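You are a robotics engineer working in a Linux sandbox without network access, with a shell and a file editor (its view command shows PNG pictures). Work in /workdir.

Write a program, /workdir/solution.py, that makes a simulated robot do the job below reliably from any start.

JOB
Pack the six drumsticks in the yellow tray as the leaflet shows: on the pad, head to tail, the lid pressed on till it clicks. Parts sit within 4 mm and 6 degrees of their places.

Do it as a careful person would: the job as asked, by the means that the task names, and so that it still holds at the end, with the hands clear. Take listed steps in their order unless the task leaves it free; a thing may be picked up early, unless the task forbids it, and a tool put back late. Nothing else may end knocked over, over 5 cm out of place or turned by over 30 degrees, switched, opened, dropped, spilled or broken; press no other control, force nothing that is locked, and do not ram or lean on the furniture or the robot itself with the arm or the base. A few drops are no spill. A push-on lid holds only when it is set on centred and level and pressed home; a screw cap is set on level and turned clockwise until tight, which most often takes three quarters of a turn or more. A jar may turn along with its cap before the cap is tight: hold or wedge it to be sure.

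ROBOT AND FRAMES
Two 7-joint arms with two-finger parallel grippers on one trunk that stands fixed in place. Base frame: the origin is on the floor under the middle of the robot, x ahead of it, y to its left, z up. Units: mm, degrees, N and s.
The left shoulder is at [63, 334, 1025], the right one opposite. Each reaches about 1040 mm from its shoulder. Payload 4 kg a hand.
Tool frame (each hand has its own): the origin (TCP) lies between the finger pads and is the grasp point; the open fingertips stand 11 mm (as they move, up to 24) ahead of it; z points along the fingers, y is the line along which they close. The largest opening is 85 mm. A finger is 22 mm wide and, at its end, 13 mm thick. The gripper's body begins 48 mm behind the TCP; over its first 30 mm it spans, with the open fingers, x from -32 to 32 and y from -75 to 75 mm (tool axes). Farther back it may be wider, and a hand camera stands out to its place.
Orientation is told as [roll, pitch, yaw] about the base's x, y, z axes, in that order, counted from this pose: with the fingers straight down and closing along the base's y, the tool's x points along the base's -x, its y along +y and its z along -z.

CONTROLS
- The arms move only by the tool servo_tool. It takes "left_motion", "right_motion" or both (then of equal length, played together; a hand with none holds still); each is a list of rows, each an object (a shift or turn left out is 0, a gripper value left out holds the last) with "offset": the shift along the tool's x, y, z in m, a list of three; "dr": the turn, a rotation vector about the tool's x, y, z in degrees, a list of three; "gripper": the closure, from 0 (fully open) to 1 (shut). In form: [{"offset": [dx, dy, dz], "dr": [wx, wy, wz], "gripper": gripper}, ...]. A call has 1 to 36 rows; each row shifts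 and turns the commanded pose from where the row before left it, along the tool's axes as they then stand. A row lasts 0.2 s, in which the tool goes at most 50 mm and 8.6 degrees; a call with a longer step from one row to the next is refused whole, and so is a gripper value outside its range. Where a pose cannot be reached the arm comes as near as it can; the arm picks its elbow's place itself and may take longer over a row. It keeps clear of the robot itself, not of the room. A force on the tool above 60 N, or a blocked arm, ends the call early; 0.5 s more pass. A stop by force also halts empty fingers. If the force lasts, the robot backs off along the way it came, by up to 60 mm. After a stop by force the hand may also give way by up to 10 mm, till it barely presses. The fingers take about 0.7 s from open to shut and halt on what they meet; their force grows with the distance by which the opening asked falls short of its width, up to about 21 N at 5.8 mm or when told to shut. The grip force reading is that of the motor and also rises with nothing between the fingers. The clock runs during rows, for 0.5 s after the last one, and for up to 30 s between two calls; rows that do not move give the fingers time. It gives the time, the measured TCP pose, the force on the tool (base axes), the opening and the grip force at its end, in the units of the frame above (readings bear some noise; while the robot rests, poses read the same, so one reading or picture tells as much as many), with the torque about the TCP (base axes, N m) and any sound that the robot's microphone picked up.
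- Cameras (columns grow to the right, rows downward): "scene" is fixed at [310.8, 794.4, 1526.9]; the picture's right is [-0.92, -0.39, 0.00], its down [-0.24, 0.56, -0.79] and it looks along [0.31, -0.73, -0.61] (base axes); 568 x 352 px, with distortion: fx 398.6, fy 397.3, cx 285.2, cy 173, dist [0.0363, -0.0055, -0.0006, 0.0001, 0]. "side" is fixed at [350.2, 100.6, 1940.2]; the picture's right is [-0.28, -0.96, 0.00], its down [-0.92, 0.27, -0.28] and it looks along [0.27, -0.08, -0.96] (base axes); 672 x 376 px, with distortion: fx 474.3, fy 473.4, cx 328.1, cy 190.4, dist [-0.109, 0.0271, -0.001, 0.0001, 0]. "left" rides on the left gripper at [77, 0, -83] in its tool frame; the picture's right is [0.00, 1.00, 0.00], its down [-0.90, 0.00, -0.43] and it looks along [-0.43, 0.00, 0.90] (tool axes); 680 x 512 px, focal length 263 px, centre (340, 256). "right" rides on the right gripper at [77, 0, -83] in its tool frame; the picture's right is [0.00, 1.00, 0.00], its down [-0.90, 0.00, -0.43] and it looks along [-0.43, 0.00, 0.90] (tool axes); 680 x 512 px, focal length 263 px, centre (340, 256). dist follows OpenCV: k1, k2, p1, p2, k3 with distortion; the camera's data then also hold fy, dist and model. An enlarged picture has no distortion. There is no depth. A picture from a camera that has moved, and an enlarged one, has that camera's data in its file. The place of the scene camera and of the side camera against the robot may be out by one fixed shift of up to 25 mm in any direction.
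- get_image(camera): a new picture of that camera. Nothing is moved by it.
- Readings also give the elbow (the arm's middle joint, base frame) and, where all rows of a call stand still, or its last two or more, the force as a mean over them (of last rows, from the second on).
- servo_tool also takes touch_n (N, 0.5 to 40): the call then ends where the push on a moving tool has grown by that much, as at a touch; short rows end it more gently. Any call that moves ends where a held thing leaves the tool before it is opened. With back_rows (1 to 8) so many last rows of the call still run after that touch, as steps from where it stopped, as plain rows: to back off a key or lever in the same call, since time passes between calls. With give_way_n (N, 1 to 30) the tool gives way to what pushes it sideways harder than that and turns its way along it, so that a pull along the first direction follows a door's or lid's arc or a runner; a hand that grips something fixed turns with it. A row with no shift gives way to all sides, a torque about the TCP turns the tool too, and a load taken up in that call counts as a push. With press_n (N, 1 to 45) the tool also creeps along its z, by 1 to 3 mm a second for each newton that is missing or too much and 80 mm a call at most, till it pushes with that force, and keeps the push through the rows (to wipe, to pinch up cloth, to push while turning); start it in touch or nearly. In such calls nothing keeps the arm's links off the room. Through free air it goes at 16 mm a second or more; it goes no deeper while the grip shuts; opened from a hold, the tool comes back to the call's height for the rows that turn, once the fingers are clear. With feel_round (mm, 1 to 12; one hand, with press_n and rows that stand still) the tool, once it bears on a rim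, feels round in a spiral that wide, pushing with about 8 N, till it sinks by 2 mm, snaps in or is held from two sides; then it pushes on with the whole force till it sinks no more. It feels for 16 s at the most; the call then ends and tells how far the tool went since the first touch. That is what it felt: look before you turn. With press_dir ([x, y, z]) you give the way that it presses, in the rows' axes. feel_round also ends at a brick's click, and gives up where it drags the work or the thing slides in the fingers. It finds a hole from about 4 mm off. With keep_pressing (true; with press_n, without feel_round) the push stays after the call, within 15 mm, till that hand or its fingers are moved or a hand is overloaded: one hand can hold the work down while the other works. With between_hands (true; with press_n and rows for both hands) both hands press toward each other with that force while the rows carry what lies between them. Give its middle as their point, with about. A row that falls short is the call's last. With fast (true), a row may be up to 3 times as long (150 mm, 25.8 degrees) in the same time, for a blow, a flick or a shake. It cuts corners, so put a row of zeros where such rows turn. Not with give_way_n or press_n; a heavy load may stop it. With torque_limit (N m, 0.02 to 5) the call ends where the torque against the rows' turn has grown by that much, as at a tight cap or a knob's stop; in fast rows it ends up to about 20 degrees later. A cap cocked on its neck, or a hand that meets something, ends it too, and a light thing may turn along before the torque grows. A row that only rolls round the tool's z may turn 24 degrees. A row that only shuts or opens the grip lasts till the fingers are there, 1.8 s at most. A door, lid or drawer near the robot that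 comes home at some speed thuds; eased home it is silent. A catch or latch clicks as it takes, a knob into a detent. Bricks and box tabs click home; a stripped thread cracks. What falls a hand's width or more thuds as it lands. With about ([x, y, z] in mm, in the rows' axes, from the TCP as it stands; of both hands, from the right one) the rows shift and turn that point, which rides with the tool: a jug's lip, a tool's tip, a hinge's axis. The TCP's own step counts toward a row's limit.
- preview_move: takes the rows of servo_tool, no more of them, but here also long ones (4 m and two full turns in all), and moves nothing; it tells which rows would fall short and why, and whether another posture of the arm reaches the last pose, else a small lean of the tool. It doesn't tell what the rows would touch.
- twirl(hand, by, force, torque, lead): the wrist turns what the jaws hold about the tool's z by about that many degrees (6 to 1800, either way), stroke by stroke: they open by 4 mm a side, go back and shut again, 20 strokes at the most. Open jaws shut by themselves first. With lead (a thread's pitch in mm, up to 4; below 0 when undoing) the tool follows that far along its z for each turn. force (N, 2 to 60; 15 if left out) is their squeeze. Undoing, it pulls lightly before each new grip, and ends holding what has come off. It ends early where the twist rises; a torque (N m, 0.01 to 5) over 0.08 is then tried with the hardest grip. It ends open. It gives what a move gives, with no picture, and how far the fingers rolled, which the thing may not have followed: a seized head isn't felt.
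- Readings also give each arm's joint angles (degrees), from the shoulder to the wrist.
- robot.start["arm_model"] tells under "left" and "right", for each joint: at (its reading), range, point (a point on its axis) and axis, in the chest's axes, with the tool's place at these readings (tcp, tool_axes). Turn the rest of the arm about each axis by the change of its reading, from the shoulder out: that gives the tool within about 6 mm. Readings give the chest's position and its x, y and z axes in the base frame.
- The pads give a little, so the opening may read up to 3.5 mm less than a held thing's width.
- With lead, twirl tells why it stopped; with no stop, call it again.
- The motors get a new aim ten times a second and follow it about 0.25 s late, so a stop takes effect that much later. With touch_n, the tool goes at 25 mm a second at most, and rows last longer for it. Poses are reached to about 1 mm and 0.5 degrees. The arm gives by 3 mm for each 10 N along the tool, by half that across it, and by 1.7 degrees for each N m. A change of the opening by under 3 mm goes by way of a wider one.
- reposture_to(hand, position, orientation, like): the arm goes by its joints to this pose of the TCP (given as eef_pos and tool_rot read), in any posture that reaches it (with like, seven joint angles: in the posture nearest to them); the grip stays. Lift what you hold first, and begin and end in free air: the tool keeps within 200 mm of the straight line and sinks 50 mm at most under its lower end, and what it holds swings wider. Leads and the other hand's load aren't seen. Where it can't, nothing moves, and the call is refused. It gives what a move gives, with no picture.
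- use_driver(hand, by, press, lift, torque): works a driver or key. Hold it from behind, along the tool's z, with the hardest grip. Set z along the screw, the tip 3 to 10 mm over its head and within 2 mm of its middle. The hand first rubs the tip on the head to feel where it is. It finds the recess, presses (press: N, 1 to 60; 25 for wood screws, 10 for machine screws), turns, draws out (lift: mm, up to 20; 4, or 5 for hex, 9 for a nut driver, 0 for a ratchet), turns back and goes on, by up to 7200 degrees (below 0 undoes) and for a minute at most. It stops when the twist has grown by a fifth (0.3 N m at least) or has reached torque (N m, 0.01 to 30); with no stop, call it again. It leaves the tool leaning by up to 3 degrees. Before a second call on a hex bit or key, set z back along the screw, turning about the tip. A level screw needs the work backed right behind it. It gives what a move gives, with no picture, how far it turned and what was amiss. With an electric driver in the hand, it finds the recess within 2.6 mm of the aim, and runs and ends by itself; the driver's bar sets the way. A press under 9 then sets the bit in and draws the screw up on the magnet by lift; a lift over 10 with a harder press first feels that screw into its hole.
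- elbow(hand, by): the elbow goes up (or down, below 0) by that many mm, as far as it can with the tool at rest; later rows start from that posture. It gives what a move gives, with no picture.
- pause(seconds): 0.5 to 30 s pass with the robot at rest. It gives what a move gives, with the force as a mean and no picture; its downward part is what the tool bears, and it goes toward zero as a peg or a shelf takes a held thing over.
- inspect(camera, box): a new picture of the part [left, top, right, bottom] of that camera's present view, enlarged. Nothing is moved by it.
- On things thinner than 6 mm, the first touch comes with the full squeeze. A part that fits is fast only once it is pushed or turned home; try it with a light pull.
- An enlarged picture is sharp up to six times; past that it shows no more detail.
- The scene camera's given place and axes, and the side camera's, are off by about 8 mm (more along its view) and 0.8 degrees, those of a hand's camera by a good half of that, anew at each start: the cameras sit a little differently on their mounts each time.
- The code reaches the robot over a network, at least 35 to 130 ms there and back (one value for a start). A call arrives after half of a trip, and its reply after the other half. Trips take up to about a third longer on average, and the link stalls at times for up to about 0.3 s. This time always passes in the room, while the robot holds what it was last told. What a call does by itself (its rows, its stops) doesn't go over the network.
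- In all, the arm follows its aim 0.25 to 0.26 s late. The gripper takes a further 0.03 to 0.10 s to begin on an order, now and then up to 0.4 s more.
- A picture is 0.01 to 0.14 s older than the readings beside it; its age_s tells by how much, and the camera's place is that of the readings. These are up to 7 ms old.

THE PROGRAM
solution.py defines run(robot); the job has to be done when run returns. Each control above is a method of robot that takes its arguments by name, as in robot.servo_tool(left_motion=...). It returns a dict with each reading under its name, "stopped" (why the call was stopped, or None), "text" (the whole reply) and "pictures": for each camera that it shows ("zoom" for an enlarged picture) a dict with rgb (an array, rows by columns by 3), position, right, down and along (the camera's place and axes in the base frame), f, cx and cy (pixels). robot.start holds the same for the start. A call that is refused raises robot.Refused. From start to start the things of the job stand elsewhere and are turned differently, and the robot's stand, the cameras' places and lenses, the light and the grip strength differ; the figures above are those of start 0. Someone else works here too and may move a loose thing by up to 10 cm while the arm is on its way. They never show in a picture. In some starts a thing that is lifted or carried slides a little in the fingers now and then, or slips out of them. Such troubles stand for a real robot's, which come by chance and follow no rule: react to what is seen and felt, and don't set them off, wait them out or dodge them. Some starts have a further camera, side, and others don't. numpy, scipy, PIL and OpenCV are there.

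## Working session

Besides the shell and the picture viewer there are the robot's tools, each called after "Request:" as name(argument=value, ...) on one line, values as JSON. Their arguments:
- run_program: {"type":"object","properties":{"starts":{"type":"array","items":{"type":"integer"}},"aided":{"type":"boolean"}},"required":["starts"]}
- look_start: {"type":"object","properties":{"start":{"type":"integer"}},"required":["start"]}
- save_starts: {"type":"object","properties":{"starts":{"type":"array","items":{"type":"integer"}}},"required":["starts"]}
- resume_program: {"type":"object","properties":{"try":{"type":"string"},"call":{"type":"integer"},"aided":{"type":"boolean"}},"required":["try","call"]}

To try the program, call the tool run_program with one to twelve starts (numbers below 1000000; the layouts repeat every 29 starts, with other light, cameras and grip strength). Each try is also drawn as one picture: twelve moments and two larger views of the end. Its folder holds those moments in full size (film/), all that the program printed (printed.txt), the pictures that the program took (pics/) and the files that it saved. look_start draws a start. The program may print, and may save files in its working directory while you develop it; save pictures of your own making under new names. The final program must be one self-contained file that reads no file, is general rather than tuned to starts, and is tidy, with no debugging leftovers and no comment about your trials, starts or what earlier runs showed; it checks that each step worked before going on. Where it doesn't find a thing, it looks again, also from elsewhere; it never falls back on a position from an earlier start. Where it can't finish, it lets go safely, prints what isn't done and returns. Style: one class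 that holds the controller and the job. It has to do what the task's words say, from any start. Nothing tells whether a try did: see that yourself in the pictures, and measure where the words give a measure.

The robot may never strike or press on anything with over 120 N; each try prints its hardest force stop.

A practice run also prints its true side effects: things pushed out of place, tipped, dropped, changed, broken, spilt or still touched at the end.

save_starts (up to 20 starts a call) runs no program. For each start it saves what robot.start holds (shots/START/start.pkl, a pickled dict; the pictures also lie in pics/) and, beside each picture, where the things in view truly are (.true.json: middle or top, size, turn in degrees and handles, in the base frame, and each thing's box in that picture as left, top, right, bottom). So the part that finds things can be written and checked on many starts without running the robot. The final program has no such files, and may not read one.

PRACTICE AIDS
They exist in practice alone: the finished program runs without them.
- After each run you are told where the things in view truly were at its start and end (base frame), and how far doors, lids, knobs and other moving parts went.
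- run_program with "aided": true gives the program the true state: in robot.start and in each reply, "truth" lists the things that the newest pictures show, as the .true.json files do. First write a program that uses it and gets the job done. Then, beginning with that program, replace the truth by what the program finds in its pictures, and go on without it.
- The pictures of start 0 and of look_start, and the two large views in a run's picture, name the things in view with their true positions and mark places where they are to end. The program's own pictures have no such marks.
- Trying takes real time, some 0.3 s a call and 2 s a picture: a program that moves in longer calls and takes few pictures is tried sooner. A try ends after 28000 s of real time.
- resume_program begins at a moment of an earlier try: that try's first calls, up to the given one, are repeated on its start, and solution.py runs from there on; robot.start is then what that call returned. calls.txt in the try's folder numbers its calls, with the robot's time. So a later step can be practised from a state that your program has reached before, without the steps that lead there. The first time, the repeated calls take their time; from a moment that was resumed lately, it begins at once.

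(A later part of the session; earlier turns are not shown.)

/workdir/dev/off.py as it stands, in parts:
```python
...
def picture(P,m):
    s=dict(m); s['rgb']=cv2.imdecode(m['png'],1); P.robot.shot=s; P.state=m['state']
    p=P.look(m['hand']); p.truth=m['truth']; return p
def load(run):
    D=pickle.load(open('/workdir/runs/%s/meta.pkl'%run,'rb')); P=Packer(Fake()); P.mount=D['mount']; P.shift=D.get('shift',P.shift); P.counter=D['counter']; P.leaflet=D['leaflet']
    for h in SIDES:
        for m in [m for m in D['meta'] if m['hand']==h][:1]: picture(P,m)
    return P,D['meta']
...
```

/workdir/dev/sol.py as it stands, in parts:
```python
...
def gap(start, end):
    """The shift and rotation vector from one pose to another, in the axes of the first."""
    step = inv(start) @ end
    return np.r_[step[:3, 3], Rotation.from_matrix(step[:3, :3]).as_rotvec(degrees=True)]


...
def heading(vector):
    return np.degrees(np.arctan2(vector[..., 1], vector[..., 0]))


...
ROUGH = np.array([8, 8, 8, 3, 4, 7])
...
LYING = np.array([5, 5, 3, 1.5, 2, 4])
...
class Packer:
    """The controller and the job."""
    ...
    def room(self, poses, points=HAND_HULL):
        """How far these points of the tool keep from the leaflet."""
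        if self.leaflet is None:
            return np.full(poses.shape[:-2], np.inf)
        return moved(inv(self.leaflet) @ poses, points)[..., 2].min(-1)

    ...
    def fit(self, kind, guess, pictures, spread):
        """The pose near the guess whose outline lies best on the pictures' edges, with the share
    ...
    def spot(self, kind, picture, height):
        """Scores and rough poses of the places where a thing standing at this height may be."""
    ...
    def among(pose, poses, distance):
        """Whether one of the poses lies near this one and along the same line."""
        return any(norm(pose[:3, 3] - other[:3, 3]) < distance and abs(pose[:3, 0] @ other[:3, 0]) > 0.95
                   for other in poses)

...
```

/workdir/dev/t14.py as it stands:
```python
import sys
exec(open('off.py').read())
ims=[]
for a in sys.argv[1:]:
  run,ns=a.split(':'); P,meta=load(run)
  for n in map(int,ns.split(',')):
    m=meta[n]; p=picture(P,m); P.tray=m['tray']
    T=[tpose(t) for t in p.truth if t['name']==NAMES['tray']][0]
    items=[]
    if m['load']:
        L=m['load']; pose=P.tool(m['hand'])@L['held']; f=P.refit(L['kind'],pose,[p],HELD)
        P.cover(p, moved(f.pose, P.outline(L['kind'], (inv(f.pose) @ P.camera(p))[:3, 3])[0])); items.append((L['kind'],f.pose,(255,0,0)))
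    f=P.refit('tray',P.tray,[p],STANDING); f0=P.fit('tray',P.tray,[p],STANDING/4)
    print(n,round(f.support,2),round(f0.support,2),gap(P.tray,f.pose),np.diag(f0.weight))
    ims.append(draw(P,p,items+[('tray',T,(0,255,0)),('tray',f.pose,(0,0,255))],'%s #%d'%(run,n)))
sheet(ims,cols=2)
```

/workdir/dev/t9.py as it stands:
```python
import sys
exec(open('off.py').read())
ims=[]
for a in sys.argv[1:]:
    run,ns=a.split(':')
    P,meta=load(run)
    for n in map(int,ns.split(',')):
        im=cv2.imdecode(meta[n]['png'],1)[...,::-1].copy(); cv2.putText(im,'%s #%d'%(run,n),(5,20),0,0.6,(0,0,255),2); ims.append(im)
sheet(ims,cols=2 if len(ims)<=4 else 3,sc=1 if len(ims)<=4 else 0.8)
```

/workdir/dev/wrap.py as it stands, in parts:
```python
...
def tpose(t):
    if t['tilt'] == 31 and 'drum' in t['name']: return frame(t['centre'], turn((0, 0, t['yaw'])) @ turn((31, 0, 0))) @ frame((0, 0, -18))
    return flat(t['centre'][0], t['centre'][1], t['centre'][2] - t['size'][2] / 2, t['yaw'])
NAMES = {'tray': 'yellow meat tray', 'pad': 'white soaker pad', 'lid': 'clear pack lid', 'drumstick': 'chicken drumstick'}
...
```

View /workdir/view/a.png

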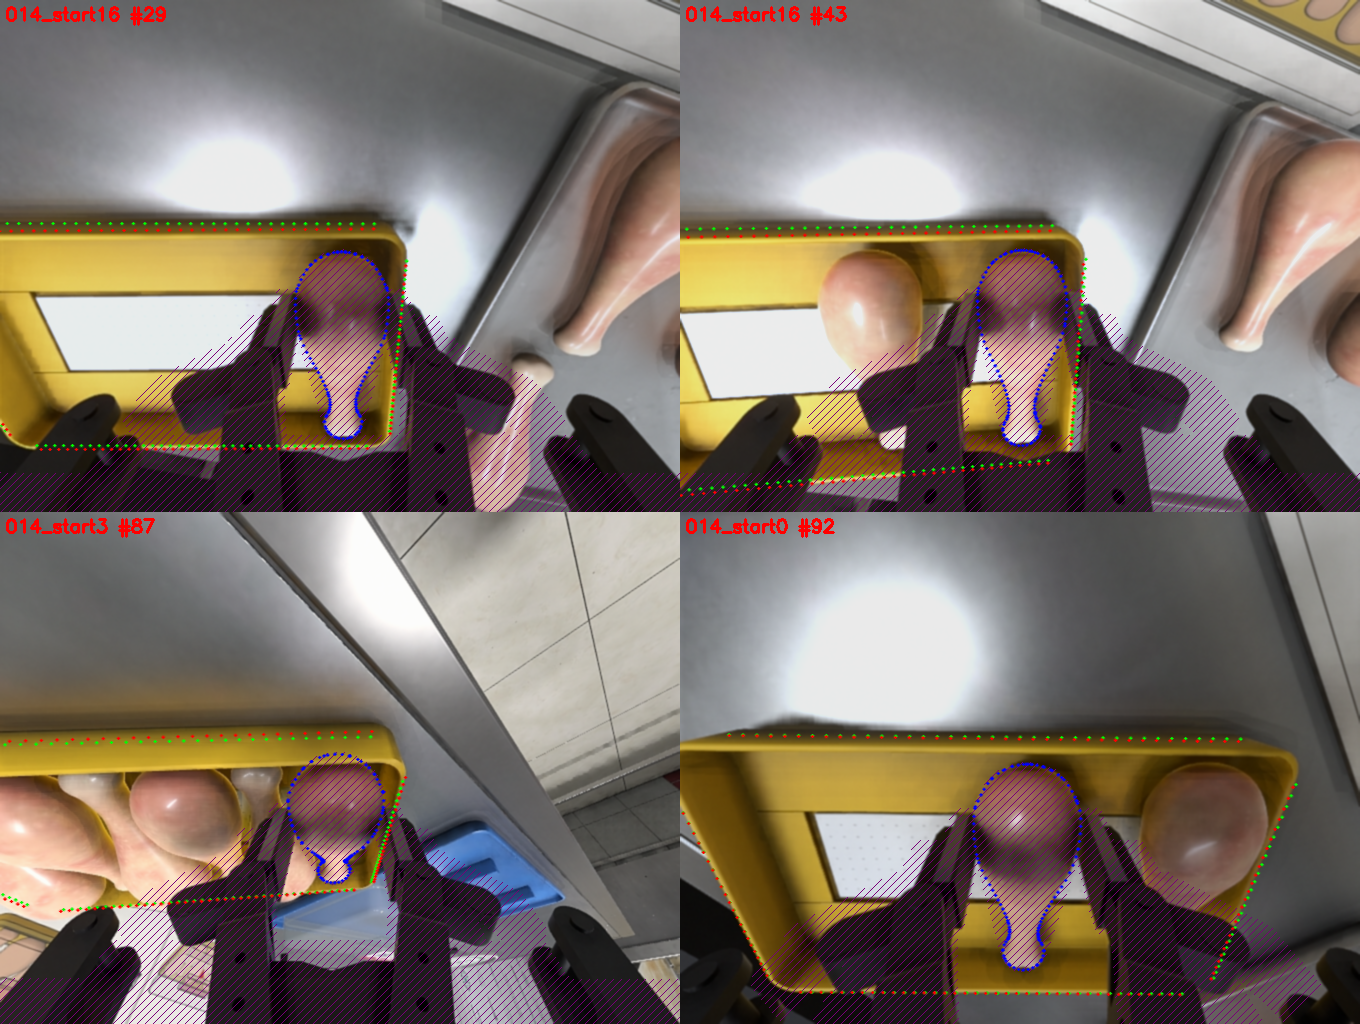

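```bash
cd /workdir && grep -v -e track_tray -e check_load -e refind -e 'find ' -e 'let go' -e 'pick True' -e truly -e calib runs/014_start3/log.txt | cut -c1-150; echo; grep -e failed -e '== step' -e False runs/014_start2/log.txt | cut -c1-150
```

```text
   28 leaflet foot x 783.6 slope 0.590 dy -0.005
   92 leaflet foot x 780.3 slope 0.581 dy -0.001
   92   stock #0 pad 1 of 1 [556. 324. 858.]
   92   stock #0 drumstick 5 of 6 [ 707. -297.  846.] [ 708. -384.  846.] [ 543. -504.  841.] [ 577. -382.  846.] [ 709. -209.  846.]
   92   stock #0 lid 1 of 1 [692. 325. 845.]
   92 == step 0 pad left at [556. 324. 858.] slopes [ 0. -1.] flip 0 lean [ 0. -0.] cost 1 
  146   review #24 [0] (0.99 -0.4 1.1 -0.3 -0.1 -0.2)
  148   review #25 [0] (0.99 -0.5 1.1 -0.3 -0.0 -0.2)
  148 SEEK drumstick [631.  30. 840.]
  152   stock #26 drumstick 5 of 6 [ 707. -297.  846.] [ 708. -384.  846.] [ 543. -504.  841.] [ 577. -382.  846.] [ 709. -209.  846.]
  152 SURVEY
  176   stock #28 drumstick 5 of 6 [ 707. -297.  846.] [ 708. -384.  845.] [ 542. -504.  841.] [ 577. -382.  845.] [ 709. -209.  845.]
  176 == step 1 drumstick right at [ 709. -209.  845.] slopes [0. 0.] flip 0 lean [ 0. 15.] cost 36 
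  223   review #39 [0, 1] (0.94 0.2 0.3 0.2 0.0 0.3)
  225   review #40 [0, 1] (0.89 0.4 0.7 0.3 -0.0 0.3)
  225 SEEK drumstick [630.  30. 840.]
  231   stock #41 drumstick 5 of 5 [ 567. -278.  847.] [709. 378. 851.] [ 707. -297.  846.] [ 708. -384.  845.] [ 542. -504.  841.]
  231 == step 2 drumstick right at [ 542. -504.  841.] slopes [-0. -0.] flip 0 lean [ 0. 10.] cost 26 
  284   review #50 [0, 1, 2] (0.92 0.2 0.5 0.4 -0.0 0.3) (0.91 2.5 -0.1 0.3 0.0 0.1)
  284 == step 3 drumstick right at [ 707. -297.  846.] slopes [0. 0.] flip 180 lean [-10.  10.] cost 61 
  320   review #56 [0, 1, 2, 3] (0.92 0.3 0.5 0.4 0.0 0.3) (0.92 2.8 -0.0 0.3 0.0 0.0) (0.88 -0.0 0.0 0.1 -0.0 -0.4)
  320 == step 4 drumstick right at [ 708. -384.  845.] slopes [-0.  0.] flip 180 lean [ 0. -0.] cost 12 
  348   review #62 [0, 1, 2, 3, 4] (0.94 0.3 0.1 0.3 0.0 0.2) (0.87 2.7 -0.0 0.2 0.0 0.1) (0.91 -0.2 0.0 0.0 -0.0 -0.3) (0.93 -0.7 -0.0 -0.1 0.0 0.2)
  348 == step 5 drumstick right at [ 567. -278.  847.] slopes [ -6. -31.] flip 0 lean [15. -5.] cost 58 ASIDE [ 543. -504.  841.]
  363   pick False w 61.7 0.1
  363 == step 5 drumstick right at [ 559. -278.  844.] slopes [-0.  0.] flip 180 lean [ 0. -0.] cost 8 
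  397   review #70 [0, 1, 2, 3, 4, 5] (0.86 0.3 0.2 0.4 0.0 0.1) (0.91 2.3 0.1 0.3 0.0 0.3) (0.87 -0.0 0.2 0.3 -0.0 0.0) (0.92 -0.8 0.0 -0.0 -0.0 -0.0
  402 == step 6 NO JOB
  405   review #71 [0, 1, 2, 3, 4, 5] (0.93 0.2 0.0 0.2 0.0 0.2) (0.86 2.3 0.2 0.1 -0.0 0.3) (0.81 0.1 0.2 -0.0 -0.0 -0.2) (0.93 -0.8 0.0 -0.2 0.0 0.2
  405 SEEK drumstick [630.  30. 840.]
  410   stock #72 drumstick 1 of 1 [709. 378. 851.]
  415 == step 6 NO JOB
  415 SURVEY
  431   stock #74 drumstick 1 of 1 [ 577. -382.  846.]
  431 == step 6 drumstick right at [ 577. -382.  846.] slopes [ 1. -0.] flip 0 lean [  5. -20.] cost 39 
  505   review #89 [0, 1, 2, 3, 4, 5] (0.88 0.6 0.2 0.5 0.1 0.1) (0.89 2.4 0.3 0.1 -0.0 0.3) (0.81 0.4 0.8 -0.0 -0.0 0.7) (0.92 -1.0 -0.2 -0.0 -0.0 0.
  511 == step 6 drumstick left at [562.  88. 847.] slopes [-0.  0.] flip 0 lean [ 0. -0.] cost 120 
  538   review #96 [0, 1, 2, 3, 4, 5, 6] (0.89 0.2 0.1 0.4 0.0 0.4) (0.91 2.0 0.2 -0.0 0.0 0.4) (0.83 0.0 0.8 -0.0 -0.0 0.9) (0.90 -0.6 0.1 0.2 -0.0 0
  538 == step 7 lid left at [692. 325. 845.] slopes [-0.  2.] flip 0 lean [ 0. -0.] cost 1 
  569   STOP stopped in row 10 (left hand): the force on the tool changed by as much as  [0.3 0.2 5.2] [1.0, 0.7, 0.5]
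  572 HEARD snap
Six drumsticks are packed on the pad and the lid has clicked.

   88 == step 0 pad left at [607. 376. 858.] slopes [ 0. -1.] flip 0 lean [0. 5.] cost 14 
  156 == step 1 drumstick right at [ 627. -330.  844.] slopes [0. 0.] flip 0 lean [ 0. 15.] cost 226 
  191 == step 2 drumstick right at [ 623. -243.  844.] slopes [-0.  0.] flip 0 lean [ 0. 25.] cost 185 
  236 == step 3 drumstick right at [ 760. -158.  845.] slopes [ 1. -0.] flip 0 lean [-15.  25.] cost 150 
  274 == step 4 drumstick right at [ 758. -246.  845.] slopes [0. 0.] flip 180 lean [  0. -15.] cost 74 
  310 == step 5 drumstick right at [ 757. -421.  841.] slopes [-1.  0.] flip 0 lean [  5. -20.] cost 55 
  318   pick False w 61.6 0.0
  318 == step 5 drumstick right at [ 779. -479.  839.] slopes [-0.  0.] flip 0 lean [  0. -25.] cost 51 
  352   LOWER failed
  362   LOWER failed
  372   LOWER failed
  374   PLACE failed
  378 TRAVEL failed right [ 757.6 -492.8  932.8] [-382.8  176.3  256.4  -52.5   -4.3 -113. ] [40.5, 61.6, 15.9, 16.7, 7.4, 116.3, 60.9] 
  404   rehearsal failed right 52
  404 == step 5 drumstick right at [ 765. -468.  849.] slopes [0. 0.] flip 0 lean [  0. -20.] cost 55 
  460 == step 6 drumstick left at [ 626. -156.  844.] slopes [-0.  0.] flip 180 lean [  0. -15.] cost 26 
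  499 == step 7 lid left at [743. 376. 844.] slopes [-0.  1.] flip 0 lean [ 6. -0.] cost 18 
```

```bash
cd /workdir && awk '$1>=335 && $1<=404' runs/014_start2/log.txt | cut -c1-190; cd dev; python t9.py 014_start3:3,4,5,41,42,31
```

```text
  343     #55 check_load drumstick sup 0.58 view 0.89 moved [0.6 0.  0.2 0.  0.9 0.9] true-err [1.6 1.  4.  0.1 0.5 1.2] tilt 6
  343     #55 track_tray tray sup 0.95 view 0.80 moved [ 0.1  0.3 -0.2 -0.  -0.   0. ] true-err [ 2.   0.1 -0.1 -0.  -0.  -0. ] tilt 0
  347     #56 check_load drumstick sup 0.52 view 0.91 moved [-0.9  0.2  0.3 -0.  -0.4 -0.4] true-err [ 1.3  0.7  3.8 -0.3 -0.5  0.6] tilt 6
  347     #56 track_tray tray sup 0.81 view 0.75 moved [-0.6  0.1 -0.5 -0.   0.  -0. ] true-err [ 1.5  0.2 -0.4 -0.   0.  -0.1] tilt 0
  348     #57 check_load drumstick sup 0.54 view 0.89 moved [-0.6  0.2  0.3 -0.   0.4 -0.1] true-err [-0.   1.3  4.1  0.1  0.3  0.6] tilt 6
  348     #57 track_tray tray sup 0.81 view 0.75 moved [ 0.1 -0.  -0.2 -0.  -0.  -0. ] true-err [ 1.6  0.2 -0.1 -0.  -0.  -0.1] tilt 0
  352     #58 check_load drumstick sup 0.60 view 0.88 moved [-5.4  0.3  5.4  0.7 -0.9  0.2] true-err [-4.4  1.3  6.8  0.8 -0.5  0.9] tilt 4
  352     #58 track_tray tray sup 0.84 view 0.71 moved [-0.1  1.2 -0.5 -0.2 -0.  -0.1] true-err [ 1.5  1.5 -0.4 -0.2 -0.  -0.2] tilt 0
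  352   LOWER failed
  356     #59 check_load drumstick sup 0.56 view 0.86 moved [ 6.6 -0.2 -2.7 -0.6 -2.4  2. ] true-err [ 1.5  0.9  4.7 -0.3 -2.5  3. ] tilt 4
  356     #59 track_tray tray sup 0.94 view 0.81 moved [ 0.6 -0.1 -0.4 -0.  -0.   0.1] true-err [ 2.   1.4 -0.3 -0.  -0.  -0.1] tilt 0
  362     #60 check_load drumstick sup 0.61 view 0.84 moved [-12.5  -0.5   5.8   2.3   6.6  -4.4] true-err [-10.8   0.4  10.3   1.8   6.7  -1.7] tilt 7
  362     #60 track_tray tray sup 0.87 view 0.75 moved [-0.4 -0.  -0.2 -0.  -0.   0.1] true-err [ 1.7  1.4 -0.1 -0.  -0.  -0. ] tilt 0
  362   LOWER failed
  366     #61 check_load drumstick sup 0.56 view 0.88 moved [ 2.3  2.3 -2.9 -0.  -2.8  1.3] true-err [-7.4  2.   6.2 -0.1 -3.1 -0.9] tilt 3
  366     #61 track_tray tray sup 0.93 view 0.84 moved [ 0.3 -0.2 -0.4 -0.  -0.   0. ] true-err [ 1.9  1.2 -0.3 -0.  -0.   0. ] tilt 0
  372     #62 check_load drumstick sup 0.48 view 0.86 moved [ 2.9 -2.5 -2.4  0.3  3.4 -1.6] true-err [-4.8 -0.1  4.6  0.5  3.6 -2.5] tilt 5
  372   LOWER failed
  374   PLACE failed
  378 TRAVEL failed right [ 757.6 -492.8  932.8] [-382.8  176.3  256.4  -52.5   -4.3 -113. ] [40.5, 61.6, 15.9, 16.7, 7.4, 116.3, 60.9] 
  378     #63 check_load drumstick sup 0.55 view 0.88 moved [ 9.8  1.  -4.8  2.1 -0.9  2.7] true-err [0.4 2.5 2.6 4.1 0.3 1.4] tilt 10
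  402   let go [-559.2  -97.4    9.2] J [-47.9, 83.4, -103.4, 74.0, 94.0, 79.5, 175.3]
  404   rehearsal failed right 52
  404 == step 5 drumstick right at [ 765. -468.  849.] slopes [0. 0.] flip 0 lean [  0. -20.] cost 55 
```

View /workdir/view/a.png

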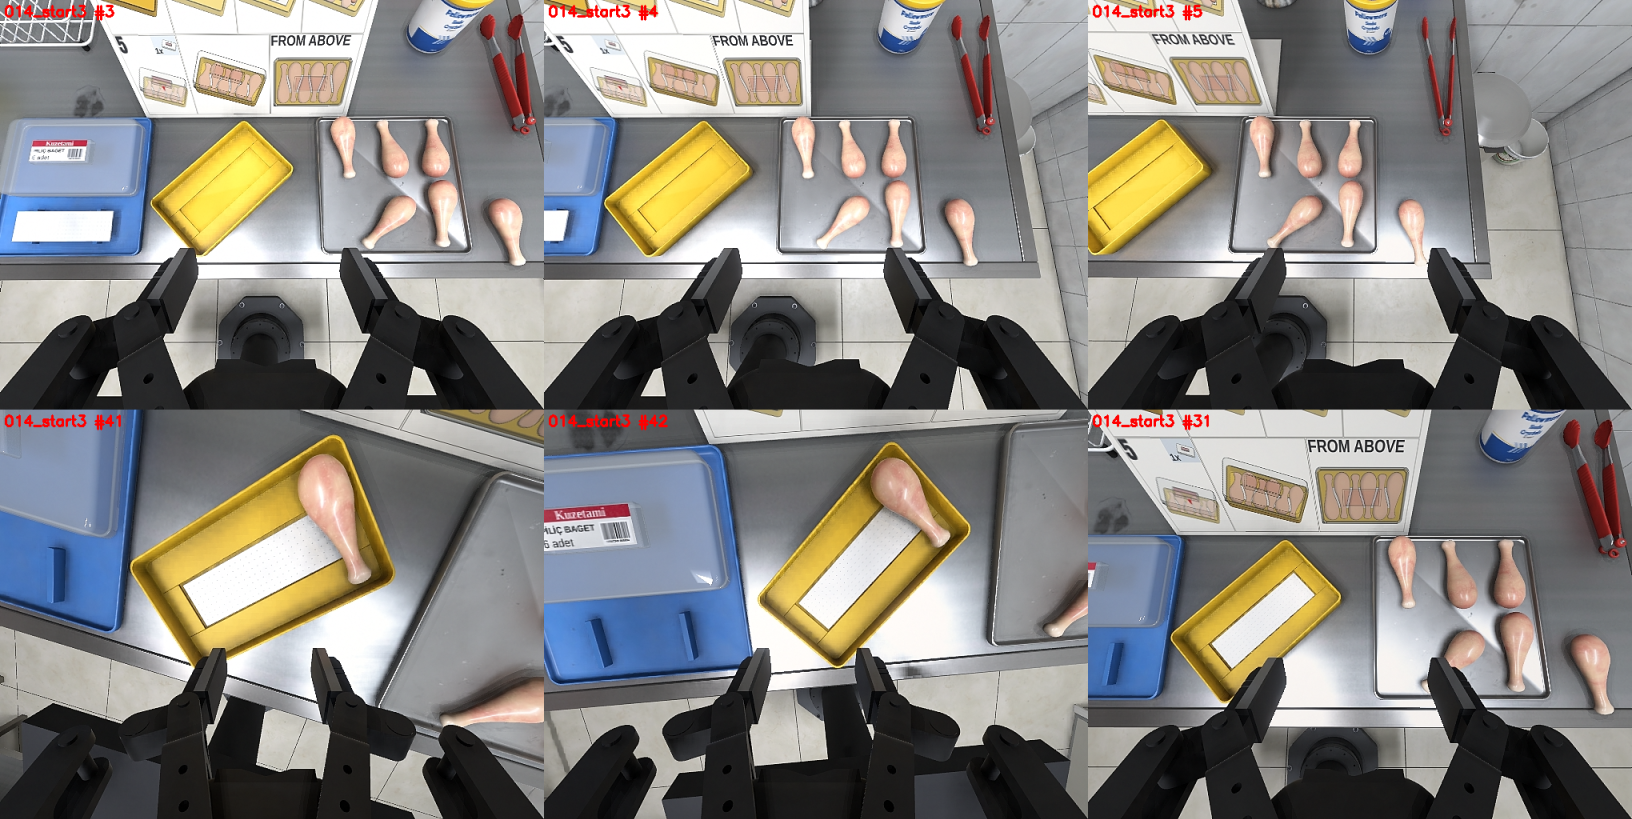

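```bash
cd /workdir/dev && cat > t17.py <<'E'
import sys
exec(open('off.py').read())
P,meta=load('014_start3'); pics=[picture(P,m) for m in meta[:6]]; P.tray=meta[20]['tray']
T=[tpose(t) for t in pics[4].truth if t['name']==NAMES['drumstick']]
print([(t['centre'],t['yaw'],t['tilt']) for t in pics[4].truth if t['name']==NAMES['drumstick']])
G=min(T,key=lambda T:norm(T[:2,3]-(559,-278)))
hints=sorted([h for p in pics for h in P.spot('drumstick',p,P.counter+8) if P.room(h[1],np.zeros((1,3)))>0],key=lambda h:-h[0])
tried=[]
for s,pose in hints:
    if not Packer.among(pose,tried,10):
        tried.append(pose)
        if len(tried)<32:
            f=P.fit('drumstick',pose,pics,ROUGH); print(len(tried),round(s,2),pose[:2,3],round(heading(pose[:,0])),'sup %.2f view %.2f'%(f.support,f.in_view), gap(G,f.pose) if norm(gap(G,pose)[:3])<60 else '')
for p in pics: f=P.fit('drumstick',G,[p],LYING); print(f.support,f.in_view,gap(G,f.pose))
f=P.fit('drumstick',G,pics,LYING); print(f.support,f.in_view,gap(G,f.pose))
E
python t17.py; python t14.py 014_start2:55,58,60,63
```

```text
[([561.0, -279.0, 862.0], 135.0, 0), ([543.0, -504.0, 858.0], -170.0, 0), ([578.0, -382.0, 862.0], 176.0, 0), ([710.0, -209.0, 862.0], -174.0, 0), ([708.0, -297.0, 862.0], 9.0, 0), ([709.0, -384.0, 862.0], -6.0, 0)]
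1 0.8 [ 705. -297.] 10 sup 0.95 view 1.00 
2 0.77 [ 543. -501.] -170 sup 0.95 view 1.00 
3 0.77 [ 561. -282.] 140 sup 0.93 view 1.00 [ 0.5  0.4  1.2 -1.3 -1.1 -0.1]
4 0.75 [ 711. -384.] 0 sup 0.95 view 1.00 
5 0.68 [ 711. -207.] 180 sup 0.94 view 1.00 
6 0.66 [ 576. -384.] 180 sup 0.94 view 1.00 
7 0.59 [ 657. -378.] 170 sup 0.65 view 1.00 
8 0.57 [ 705. -282.] 180 sup 0.51 view 1.00 
9 0.52 [ 651. -306.] -170 sup 0.57 view 1.00 
10 0.51 [ 594. -489.] 20 sup 0.38 view 1.00 
11 0.49 [ 546. -489.] 180 sup 0.95 view 1.00 
12 0.48 [ 573. -363.] 180 sup 0.94 view 1.00 
13 0.48 [ 570. -258.] -30 sup 0.44 view 1.00 [   4.4   -7.1    7.6    4.5   -2.3 -169.4]
14 0.47 [ 594. -309.] -40 sup 0.54 view 1.00 [ -59.    -0.6   -1.3    6.    -0.7 -177.7]
15 0.46 [ 582. -369.] 170 sup 0.94 view 1.00 
16 0.46 [ 729. -183.] 130 sup 0.43 view 1.00 
17 0.45 [ 711. -369.] -10 sup 0.95 view 1.00 
18 0.44 [ 759. -210.] -10 sup 0.61 view 1.00 
19 0.44 [ 744. -282.] 0 sup 0.49 view 1.00 
20 0.43 [ 537. -237.] 150 sup 0.26 view 1.00 [ 38.7 -16.6   6.3  -0.6  -0.   14.8]
21 0.43 [714. 333.] -80 sup 0.48 view 1.00 
22 0.43 [ 732. -285.] 20 sup 0.95 view 1.00 
23 0.42 [ 741. -180.] 110 sup 0.33 view 1.00 
24 0.42 [ 588. -513.] -70 sup 0.39 view 1.00 
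25 0.42 [ 690. -402.] -60 sup 0.49 view 1.00 
26 0.42 [ 738. -378.] 0 sup 0.94 view 1.00 
27 0.42 [ 750. -240.] -90 sup 0.63 view 1.00 
28 0.42 [714. 348.] -80 sup 0.53 view 1.00 
29 0.42 [ 606. -348.] 100 sup 0.57 view 1.00 
30 0.41 [ 624. -405.] -70 sup 0.46 view 1.00 
31 0.4 [ 651. -285.] 140 sup 0.36 view 1.00 
0 0 [0. 0. 0. 0. 0. 0.]
0.9170984928223361 0.5321100917431193 [-3.7  1.2  1.1 -0.2 -0.2 -0.3]
0.9531221866502192 1.0 [-2.2  2.3 -0.4 -0.2 -1.3 -0.5]
0.9679788746956621 1.0 [-0.   0.8 -0.7 -0.  -0.7 -0.1]
0.9599201519811733 1.0 [ 0.7  0.8  0.6 -0.  -0.   0. ]
0.9665030909183185 0.8256880733944955 [ 1.   0.6 -0.4  0.1 -0.  -0.1]
0.9332464304305272 1.0 [ 0.5  0.7  1.1 -0.4 -1.  -0.1]
55 0.95 0.95 [ 0.1  0.3 -0.2 -0.  -0.   0. ] [16.1  1.7 18.9  9.3 45.4  9.5]
58 0.84 0.78 [-0.2  1.4 -0.5 -0.2 -0.  -0.4] [ 6.6  0.4 26.5 10.6 77.   2. ]
60 0.87 0.87 [-0.4 -0.  -0.2 -0.  -0.   0.1] [11.6  0.4 24.2  9.5 69.   4.2]
63 0.98 0.98 [ 0.2 -0.   0.  -0.   0.  -0. ] [12.6  1.2  3.5  1.6  5.3  7.8]
```

View /workdir/view/a.png

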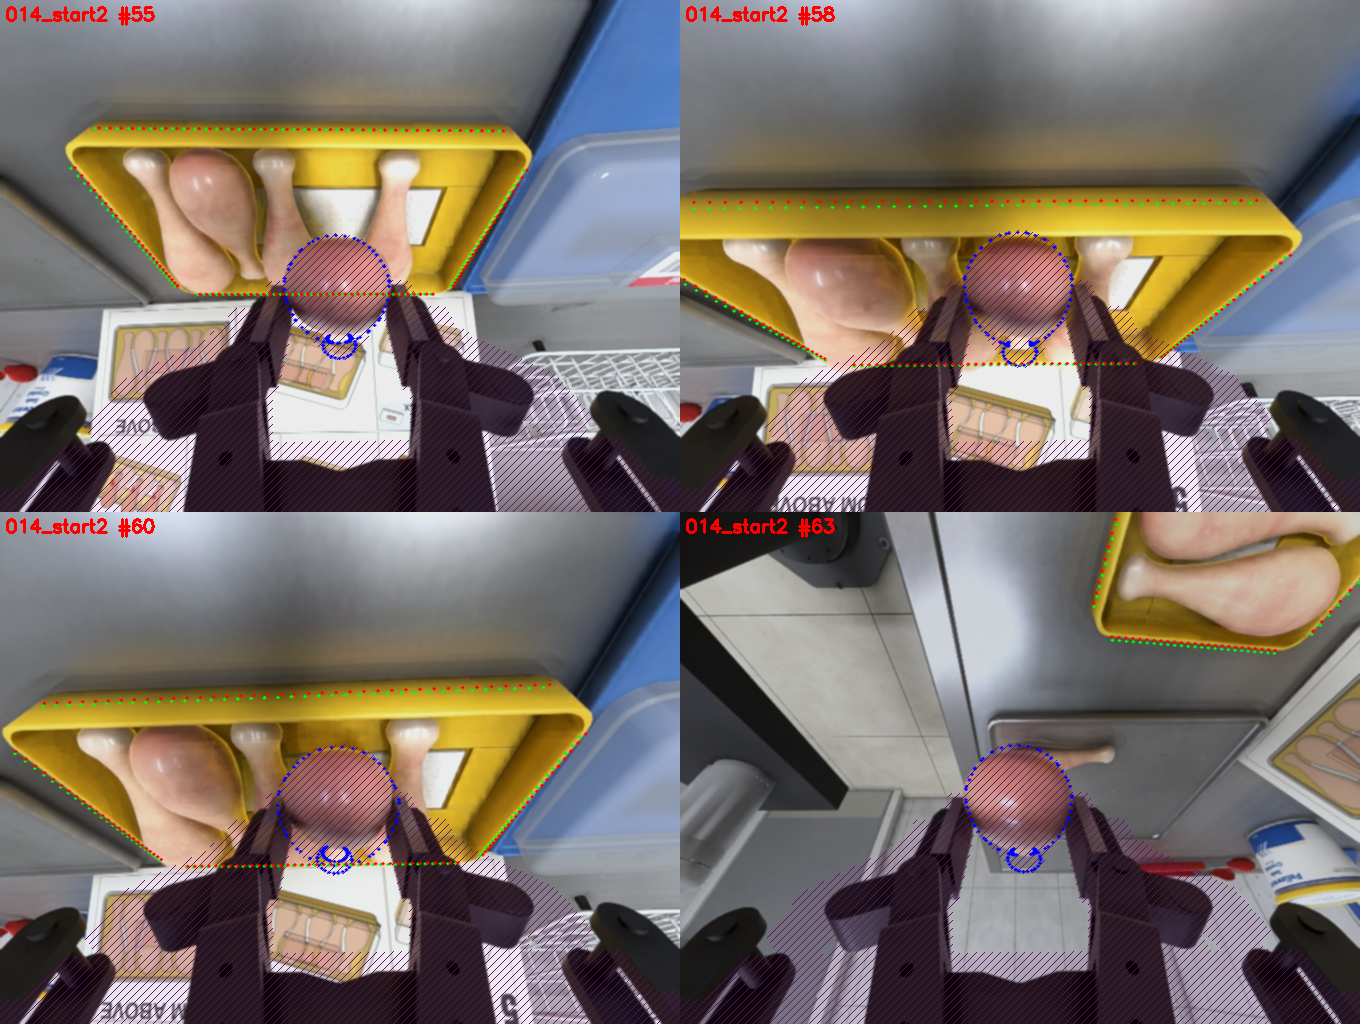

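```bash
cd /workdir && awk '{t=$0; print substr(t,1,260)}' runs/014_start2/calls.txt | grep -n -e ' 37[0-9]\.' -e ' 38[0-9]\.' -e ' 39[0-9]\.' -e ' 40[0-2]\.' | head -20; head -3 runs/014_start2/calls.txt | cut -c1-200; awk '$1==92' runs/014_start3/log.txt | cut -c1-200; ls runs/014_start2
```

```text
242:242 370.7 s servo_tool
243:243 371.5 s servo_tool
244:244 371.6 s get_image
245:245 373.5 s servo_tool
246:246 377.2 s servo_tool
247:247 378.2 s servo_tool
248:248 378.3 s get_image
249:249 398.1 s servo_tool
250:250 401.6 s servo_tool
251:251 402.6 s servo_tool
1 5.6 s servo_tool
2 12.2 s servo_tool
3 12.3 s get_image
   92 calib left True [-6.01, -1.46, -2.78, -0.45, 0.64, -0.33] [630.   28.7 840.4] 133.9
   92 leaflet foot x 780.3 slope 0.581 dy -0.001
   92     #5 find pad sup 0.97 view 1.00 moved [-0.   0.   0.  -0.9 -0.3 -0. ] true-err [-0.8  1.2  0.7 -0.9 -0.3  0.1] tilt 0
   92   stock #0 pad 1 of 1 [556. 324. 858.]
   92     #5 find drumstick sup 0.95 view 1.00 moved [ 0.   0.1 -0.   0.2  0.1  0. ] true-err [-0.7  0.2  1.7  0.2  0.1  0.2] tilt 0
   92     #5 find drumstick sup 0.95 view 1.00 moved [ 0.   0.1 -0.   0.2  0.5 -0. ] true-err [-0.7 -0.   1.6  0.2  0.5 -0.1] tilt 0
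   92     #5 find drumstick sup 0.94 view 1.00 moved [ 0.1  0.1 -0.3 -0.2  1.  -0.1] true-err [ 0.3 -0.2  1.3 -0.3  1.   1.1] tilt 0
   92     #5 find drumstick sup 0.94 view 1.00 moved [-0.  -0.  -0.1 -0.1  0.   0. ] true-err [ 1.2 -0.2  1.9 -0.1  0.   0.4] tilt 0
   92     #5 find drumstick sup 0.94 view 1.00 moved [-0.  -0.  -0.  -0.1 -1.1  0.1] true-err [ 0.9 -0.3  1.6 -0.1 -1.1  0.1] tilt 0
   92   stock #0 drumstick 5 of 6 [ 707. -297.  846.] [ 708. -384.  846.] [ 543. -504.  841.] [ 577. -382.  846.] [ 709. -209.  846.]
   92     #5 find lid sup 0.95 view 1.00 moved [-0.  -0.1  0.   1.8  0.1  0. ] true-err [0.  0.1 1.  1.8 0.1 0. ] tilt 0
   92     #5 find lid sup 0.68 view 1.00 moved [ 0.  -0.4  0.1 -0.4 -0.  -0. ] true-err [ -0.2 -38.3   5.7 -14.    0.2  -0.1] tilt 0
   92     #5 find lid sup 0.66 view 1.00 moved [-7.  13.5 -2.7 15.1 -3.7 -3.9] true-err [-882.2 -117.8  -20.   -15.1   -9.1   84.8] tilt 0
   92   stock #0 lid 1 of 1 [692. 325. 845.]
   92 == step 0 pad left at [556. 324. 858.] slopes [ 0. -1.] flip 0 lean [ 0. -0.] cost 1 
calls.txt
film
film.png
log.txt
meta.pkl
pics
printed.txt
solution.py
```

```bash
cd /workdir && cat dev/t13.py; ls shots | tr '\n' ' '; grep -v -e track_tray -e check_load -e refind -e 'find ' -e 'let go' -e 'pick True' -e calib runs/014_start1/log.txt | cut -c1-170 | sed -n 6,60p; grep track_tray runs/014_start1/log.txt | awk '{gsub(/[\[\]]/," "); if (($10>3||$10<-3||$11>3||$11<-3)) print}' | cut -c1-150
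```

```text
exec(open('off.py').read())
P,meta=load('012_start9'); P.tray=meta[18]['tray']; P.rehearse=lambda j:True
pics=[picture(P,m) for m in meta[:6]]
def show(j):
    y,l=yaw_and_lean(j.grasp); print(' job',j.kind,j.hand,j.pose[:3,3],slopes(j.pose),round(y),l,j.grasp[:3,3],'%.0f'%j.cost,j.place is None,j.target[:3,3])
for k in PARTS:
    t=time.time(); P.take_stock(k,pics); print(k,'%.1f s'%(time.time()-t),*[np.r_[p[:3,3],slopes(p)] for p in P.loose[k]])
t=time.time(); show(P.choose(0)); P.rests['pad']=P.loose['pad']; P.loose['pad']=[]
P.take_stock('pad',[picture(P,meta[20]),picture(P,meta[21])],heights=(4,18,32)); print('%.1f s'%(time.time()-t),*[np.r_[p[:3,3],slopes(p),heading(p[:,0])] for p in P.loose['pad']])
show(P.choose(0)); P.packed={0}; P.loose['pad']=[]
for i in range(1,7):
    t=time.time(); j=P.choose(i); show(j); P.loose['drumstick']=[p for p in P.loose['drumstick'] if p is not j.pose]
    if j.place is None:
        P.loose['drumstick'].append(j.target); j=P.choose(i); show(j); P.loose['drumstick']=[p for p in P.loose['drumstick'] if p is not j.pose]
    tool=P.reach_for(j,j.pose); P.load=Record(kind=j.kind,held=inv(tool)@j.pose); P.state={j.hand+'_gripper_width':45.5}
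    print('   lift',(tool-j.pose@j.grasp)[2,3].round(1),'drop',gap(j.target,P.aim(j)@P.load.held),'%.1f s'%(time.time()-t)); P.packed.add(i)
show(P.choose(7))
0 1 10 11 12 13 14 15 16 17 18 19 2 20 21 22 23 24 25 26 27 28 29 3 30 31 4 5 6 7 8 9    92 == step 0 pad left at [558. 425. 858.] slopes [ 1. -1.] flip 0 lean [ 0. -0.] cost 1 
  142   LOWER failed
  148   STOP stopped in row 7 (left hand): the held thing left the tool; the commanded p [-0.7 -0.2  2.7] [0.0, 0.0, -0.3]
  148   LOWER failed
  150   PLACE failed
  150 SEEK pad [629. 102. 862.]
  154   stock #23 pad 1 of 1 [636. 105. 845.]
  160   review #26 [] (0.99 -0.3 -6.2 2.1 -4.3 -0.1)
  160   truly (0.2 -5.8 1.5 0.0 TILT 4)
  160 == step 0 pad left at [636. 105. 846.] slopes [ 0. -4.] flip 0 lean [ 0. -0.] cost 114 
  178   pick False w 71.8 0.1
  183   review #30 [] (0.99 -0.1 -6.6 1.8 -4.1 -0.1)
  183   truly (-0.3 -6.7 1.5 0.0 TILT 4)
  183 == step 0 pad left at [647. 108. 846.] slopes [ 0. -4.] flip 0 lean [ 0. 10.] cost 126 
  200   pick False w 72.1 0.0
  206   review #34 [] (0.99 -0.1 -6.9 1.9 -3.8 -0.1)
  206   truly (-0.2 -6.7 1.5 -0.0 TILT 4)
  206 == step 0 pad left at [658. 110. 846.] slopes [-0. -4.] flip 0 lean [ 0. -0.] cost 113 
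  222   pick False w 71.4 0.1
  225   review #37 [0] (0.99 -0.5 0.2 0.1 -0.1 -0.6)
  225   truly (0.0 0.0 -0.5 0.0)
  228 == step 1 drumstick right at [ 578. -281.  845.] slopes [ 0. -0.] flip 0 lean [ 0. 15.] cost 120 
  260   review #44 [0, 1] (0.90 0.3 -0.6 0.4 0.0 -0.0)
  260   truly (0.0 0.0 -0.5 0.0) (0.0 -0.7 0.0 0.0)
  260 == step 2 drumstick right at [ 711. -108.  844.] slopes [ 1. -0.] flip 0 lean [ 0. 20.] cost 80 
  276   STOP stopped in row 6 (right hand): the held thing left the tool; the commanded  [ 0.3 -0.2 -1.1] [0.6, 0.1, 0.3]
  276   PLACE failed
  276 SEEK drumstick [ 711. -108.  903.]
  280   stock #47 drumstick 5 of 5 [ 596. -408.  843.] [ 709. -196.  844.] [ 710. -284.  844.] [ 574. -194.  844.] [ 715. -106.  844.]
  292   review #50 [0, 1] (0.90 0.0 -0.8 0.8 0.0 0.0) (0.00 1.8 -1.5 -0.6 0.0 -1.0)
  292   truly (0.0 0.0 -0.5 0.0) (0.0 -0.7 0.0 0.0) (0.0 72.5 0.0 0.0)
  292 == step 2 drumstick right at [ 715. -106.  844.] slopes [ 0. -0.] flip 0 lean [ 0. 20.] cost 80 
  329   review #57 [0, 1, 2] (0.93 0.3 -0.6 0.4 0.0 0.1) (0.90 0.6 -0.3 0.3 0.0 0.2)
  329   truly (0.0 0.0 -0.5 0.0) (0.0 -0.7 0.0 0.0) (0.8 -0.8 0.0 0.0)
  333 == step 3 drumstick left at [ 574. -194.  844.] slopes [0. 0.] flip 0 lean [  0. -10.] cost 60 
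  371   review #64 [0, 1, 2, 3] (0.89 -0.1 -0.0 0.5 0.0 -0.1) (0.92 0.4 -0.1 0.5 0.0 0.3) (0.93 0.6 0.4 0.4 -0.0 -0.3)
  371   truly (0.0 0.0 -0.5 0.0) (0.0 -0.7 0.0 0.0) (0.8 -0.8 0.0 0.0) (1.1 0.3 0.0 0.0)
  374 == step 4 drumstick right at [ 709. -196.  844.] slopes [-0.  0.] flip 180 lean [ 0. -5.] cost 57 
  403   review #70 [0, 1, 2, 3, 4] (0.83 0.4 -0.8 0.5 0.1 0.0) (0.89 0.4 -0.3 0.5 0.0 0.1) (0.88 0.4 0.3 0.3 -0.0 -0.6) (0.92 -0.9 0.3 0.1 -0.0 0.2)
  403   truly (0.0 0.0 -0.5 0.0) (0.0 -0.7 0.0 0.0) (0.8 -0.8 0.0 0.0) (1.1 0.3 0.0 0.0) (-1.1 0.4 0.0 -0.0)
  403 == step 5 drumstick right at [ 710. -284.  844.] slopes [-0.  0.] flip 180 lean [  0. -10.] cost 32 
  433   review #76 [0, 1, 2, 3, 4, 5] (0.87 0.3 -0.9 0.4 0.1 -0.1) (0.89 0.6 -0.5 0.3 0.0 0.2) (0.86 0.4 0.5 0.4 -0.0 -0.3) (0.93 -0.8 0.4 0.1 -0.0 0.3) (0.92 -1.2 -1.1 0
  433   truly (0.0 0.0 -0.5 0.0) (0.0 -0.7 0.0 0.0) (0.8 -0.8 0.0 0.0) (1.1 0.3 0.0 0.0) (-1.1 0.4 0.0 -0.0) (-1.4 -0.8 0.0 -0.0)
  433 == step 6 drumstick right at [ 596. -408.  843.] slopes [-1. 31.] flip 180 lean [-15.  -0.] cost 56 ASIDE [ 591. -415.  841.]
  440   pick False w 61.6 0.1
  440 == step 6 drumstick right at [ 592. -413.  839.] slopes [ 0. -0.] flip 0 lean [  0. -10.] cost 18 
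  491   review #86 [0, 1, 2, 3, 4, 5, 6] (0.81 0.3 -0.9 0.6 0.1 0.1) (0.88 0.6 -0.7 0.6 0.0 0.1) (0.83 0.6 0.2 0.5 -0.0 -0.3) (0.87 -0.9 0.4 0.1 -0.0 0.3) (0.92 -1.1 -1.1
  491   truly (0.0 0.0 -0.5 0.0) (0.0 -0.7 0.0 0.0) (0.8 -0.8 0.0 0.0) (1.1 0.3 0.0 0.0) (-0.6 1.3 0.0 -0.0) (-1.4 -0.8 0.0 -0.0) (0.0 1.5 0.0 -0.0)
  496 == step 7 lid left at [694. 426. 844.] slopes [-1.  2.] flip 0 lean [ 0. -0.] cost 5 
  522   STOP stopped in row 9 (left hand): the force on the tool changed by as much as w [0.1 0.1 5. ] [-0.8, -0.5, 0.3]
  524 HEARD snap
Six drumsticks are packed on the pad and the lid has clicked.
  142     #21 track_tray tray sup 0.84 view 0.49 moved  -10.8   0.1  -0.6   0.    0.1   0.   true-err  -10.2  -0.7  -0.9   0.    0.1   0.3  tilt 0
  144     #22 track_tray tray sup 0.98 view 0.62 moved  10.6  0.4 -0.3 -0.  -0.  -0.1  true-err   0.4 -0.3 -0.6 -0.  -0.   0.2  tilt 0
  181     #29 track_tray tray sup 0.99 view 1.00 moved   -3.3 -10.    0.   -0.    0.   -0.3  true-err   0.4 -1.  -0.3 -0.   0.  -0.   tilt 0
  204     #33 track_tray tray sup 0.99 view 0.98 moved   -2.9 -10.7  -0.1   0.    0.   -1.   true-err  -0.  -0.8 -0.4  0.   0.  -0.   tilt 0
  225     #37 track_tray tray sup 0.98 view 0.96 moved  -1.8 -8.5  0.1  0.   0.  -0.7  true-err   0.5 -0.5 -0.2  0.   0.   0.3  tilt 0
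```

```bash
cd /workdir && cat dev/e1.py; awk '$2>=146 && $2<=166' runs/014_start1/calls.txt | tr '\n' ';'; cd dev; python t9.py 014_start1:25,28,32,37
```

```text
class Exp(Dev):
    def restore(self, run):
        D = pickle.load(open('/workdir/runs/%s/meta.pkl' % run, 'rb'))
        self.mount, self.shift, self.leaflet, self.counter = D['mount'], D['shift'], D['leaflet'], D['counter']
        self.tray = D['meta'][18]['tray']
    def leg(self, p, xy):
        t = min([t for t in p.truth if t['name'] == NAMES['drumstick']], key=lambda t: norm(np.array(t['centre'][:2]) - xy))
        return t
    def run(self):
        self.restore('012_start0'); h = 'right'; self.park('left')
        xy = np.array([576, -207.]); yaw = 7
        self.travel(h, frame((600, -207, 1000), pointing(180, (0, -10)))); p = self.look(h)
        self.grip(h, 62)
        for k in range(14):
            t = self.leg(p, xy); xy = np.array(t['centre'][:2]); yaw = t['yaw']
            P = flat(*xy, 844, yaw); self.log('STEP', k, '#%d' % len(self.meta), t['centre'], t['yaw'], t['tilt'], t['foot_top_z'])
            if k == 0: P0 = flat(580, -200, 844, 0)
            for g in (frame((-10, 45, 70), pointing(180, (-25, 0))), frame((-10, -45, 70), pointing(180, (25, 0)))):
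                self.travel(h, P @ g); self.look(h)
            g = frame((-31, 0, 17.5 + 18.3), pointing(180, (0, 0)))
            self.travel(h, raised(P @ g, 60)); self.look(h)
            self.glide(h, P @ g); self.look(h)
            self.grip(h, 0); self.log('  w', self.opening(h))
            held = inv(self.tool(h)) @ P
            self.glide(h, raised(self.tool(h), 25)); self.look(h)
            c = frame((0, 0, 18)); goal = raised(P0, 7) @ c @ frame(rotation=turn((-31, 0, 0))) @ inv(c) @ inv(held)
            self.glide(h, raised(goal, 15)); p = self.look(h); t = self.leg(p, xy); self.log('  in hand', t['centre'], t['yaw'], t['tilt'])
            self.glide(h, goal, touch_n=4); self.grip(h, 62)
            self.glide(h, self.tool(h) @ frame((0, 0, -50)))
            self.glide(h, raised(P0 @ g, 70)); p = self.look(h); xy = P0[:2, 3]
Dev = Exp
58 146.3 s servo_tool;59 148.2 s servo_tool;60 149.8 s servo_tool;61 152.4 s servo_tool;62 152.5 s get_image;63 154.3 s servo_tool;64 154.3 s get_image;65 158.2 s servo_tool;66 158.3 s get_image;67 160.4 s servo_tool;68 160.5 s get_image;69 161.0 s preview_move;70 162.4 s servo_tool;71 165.6 s servo_tool;72 165.7 s get_image;
```

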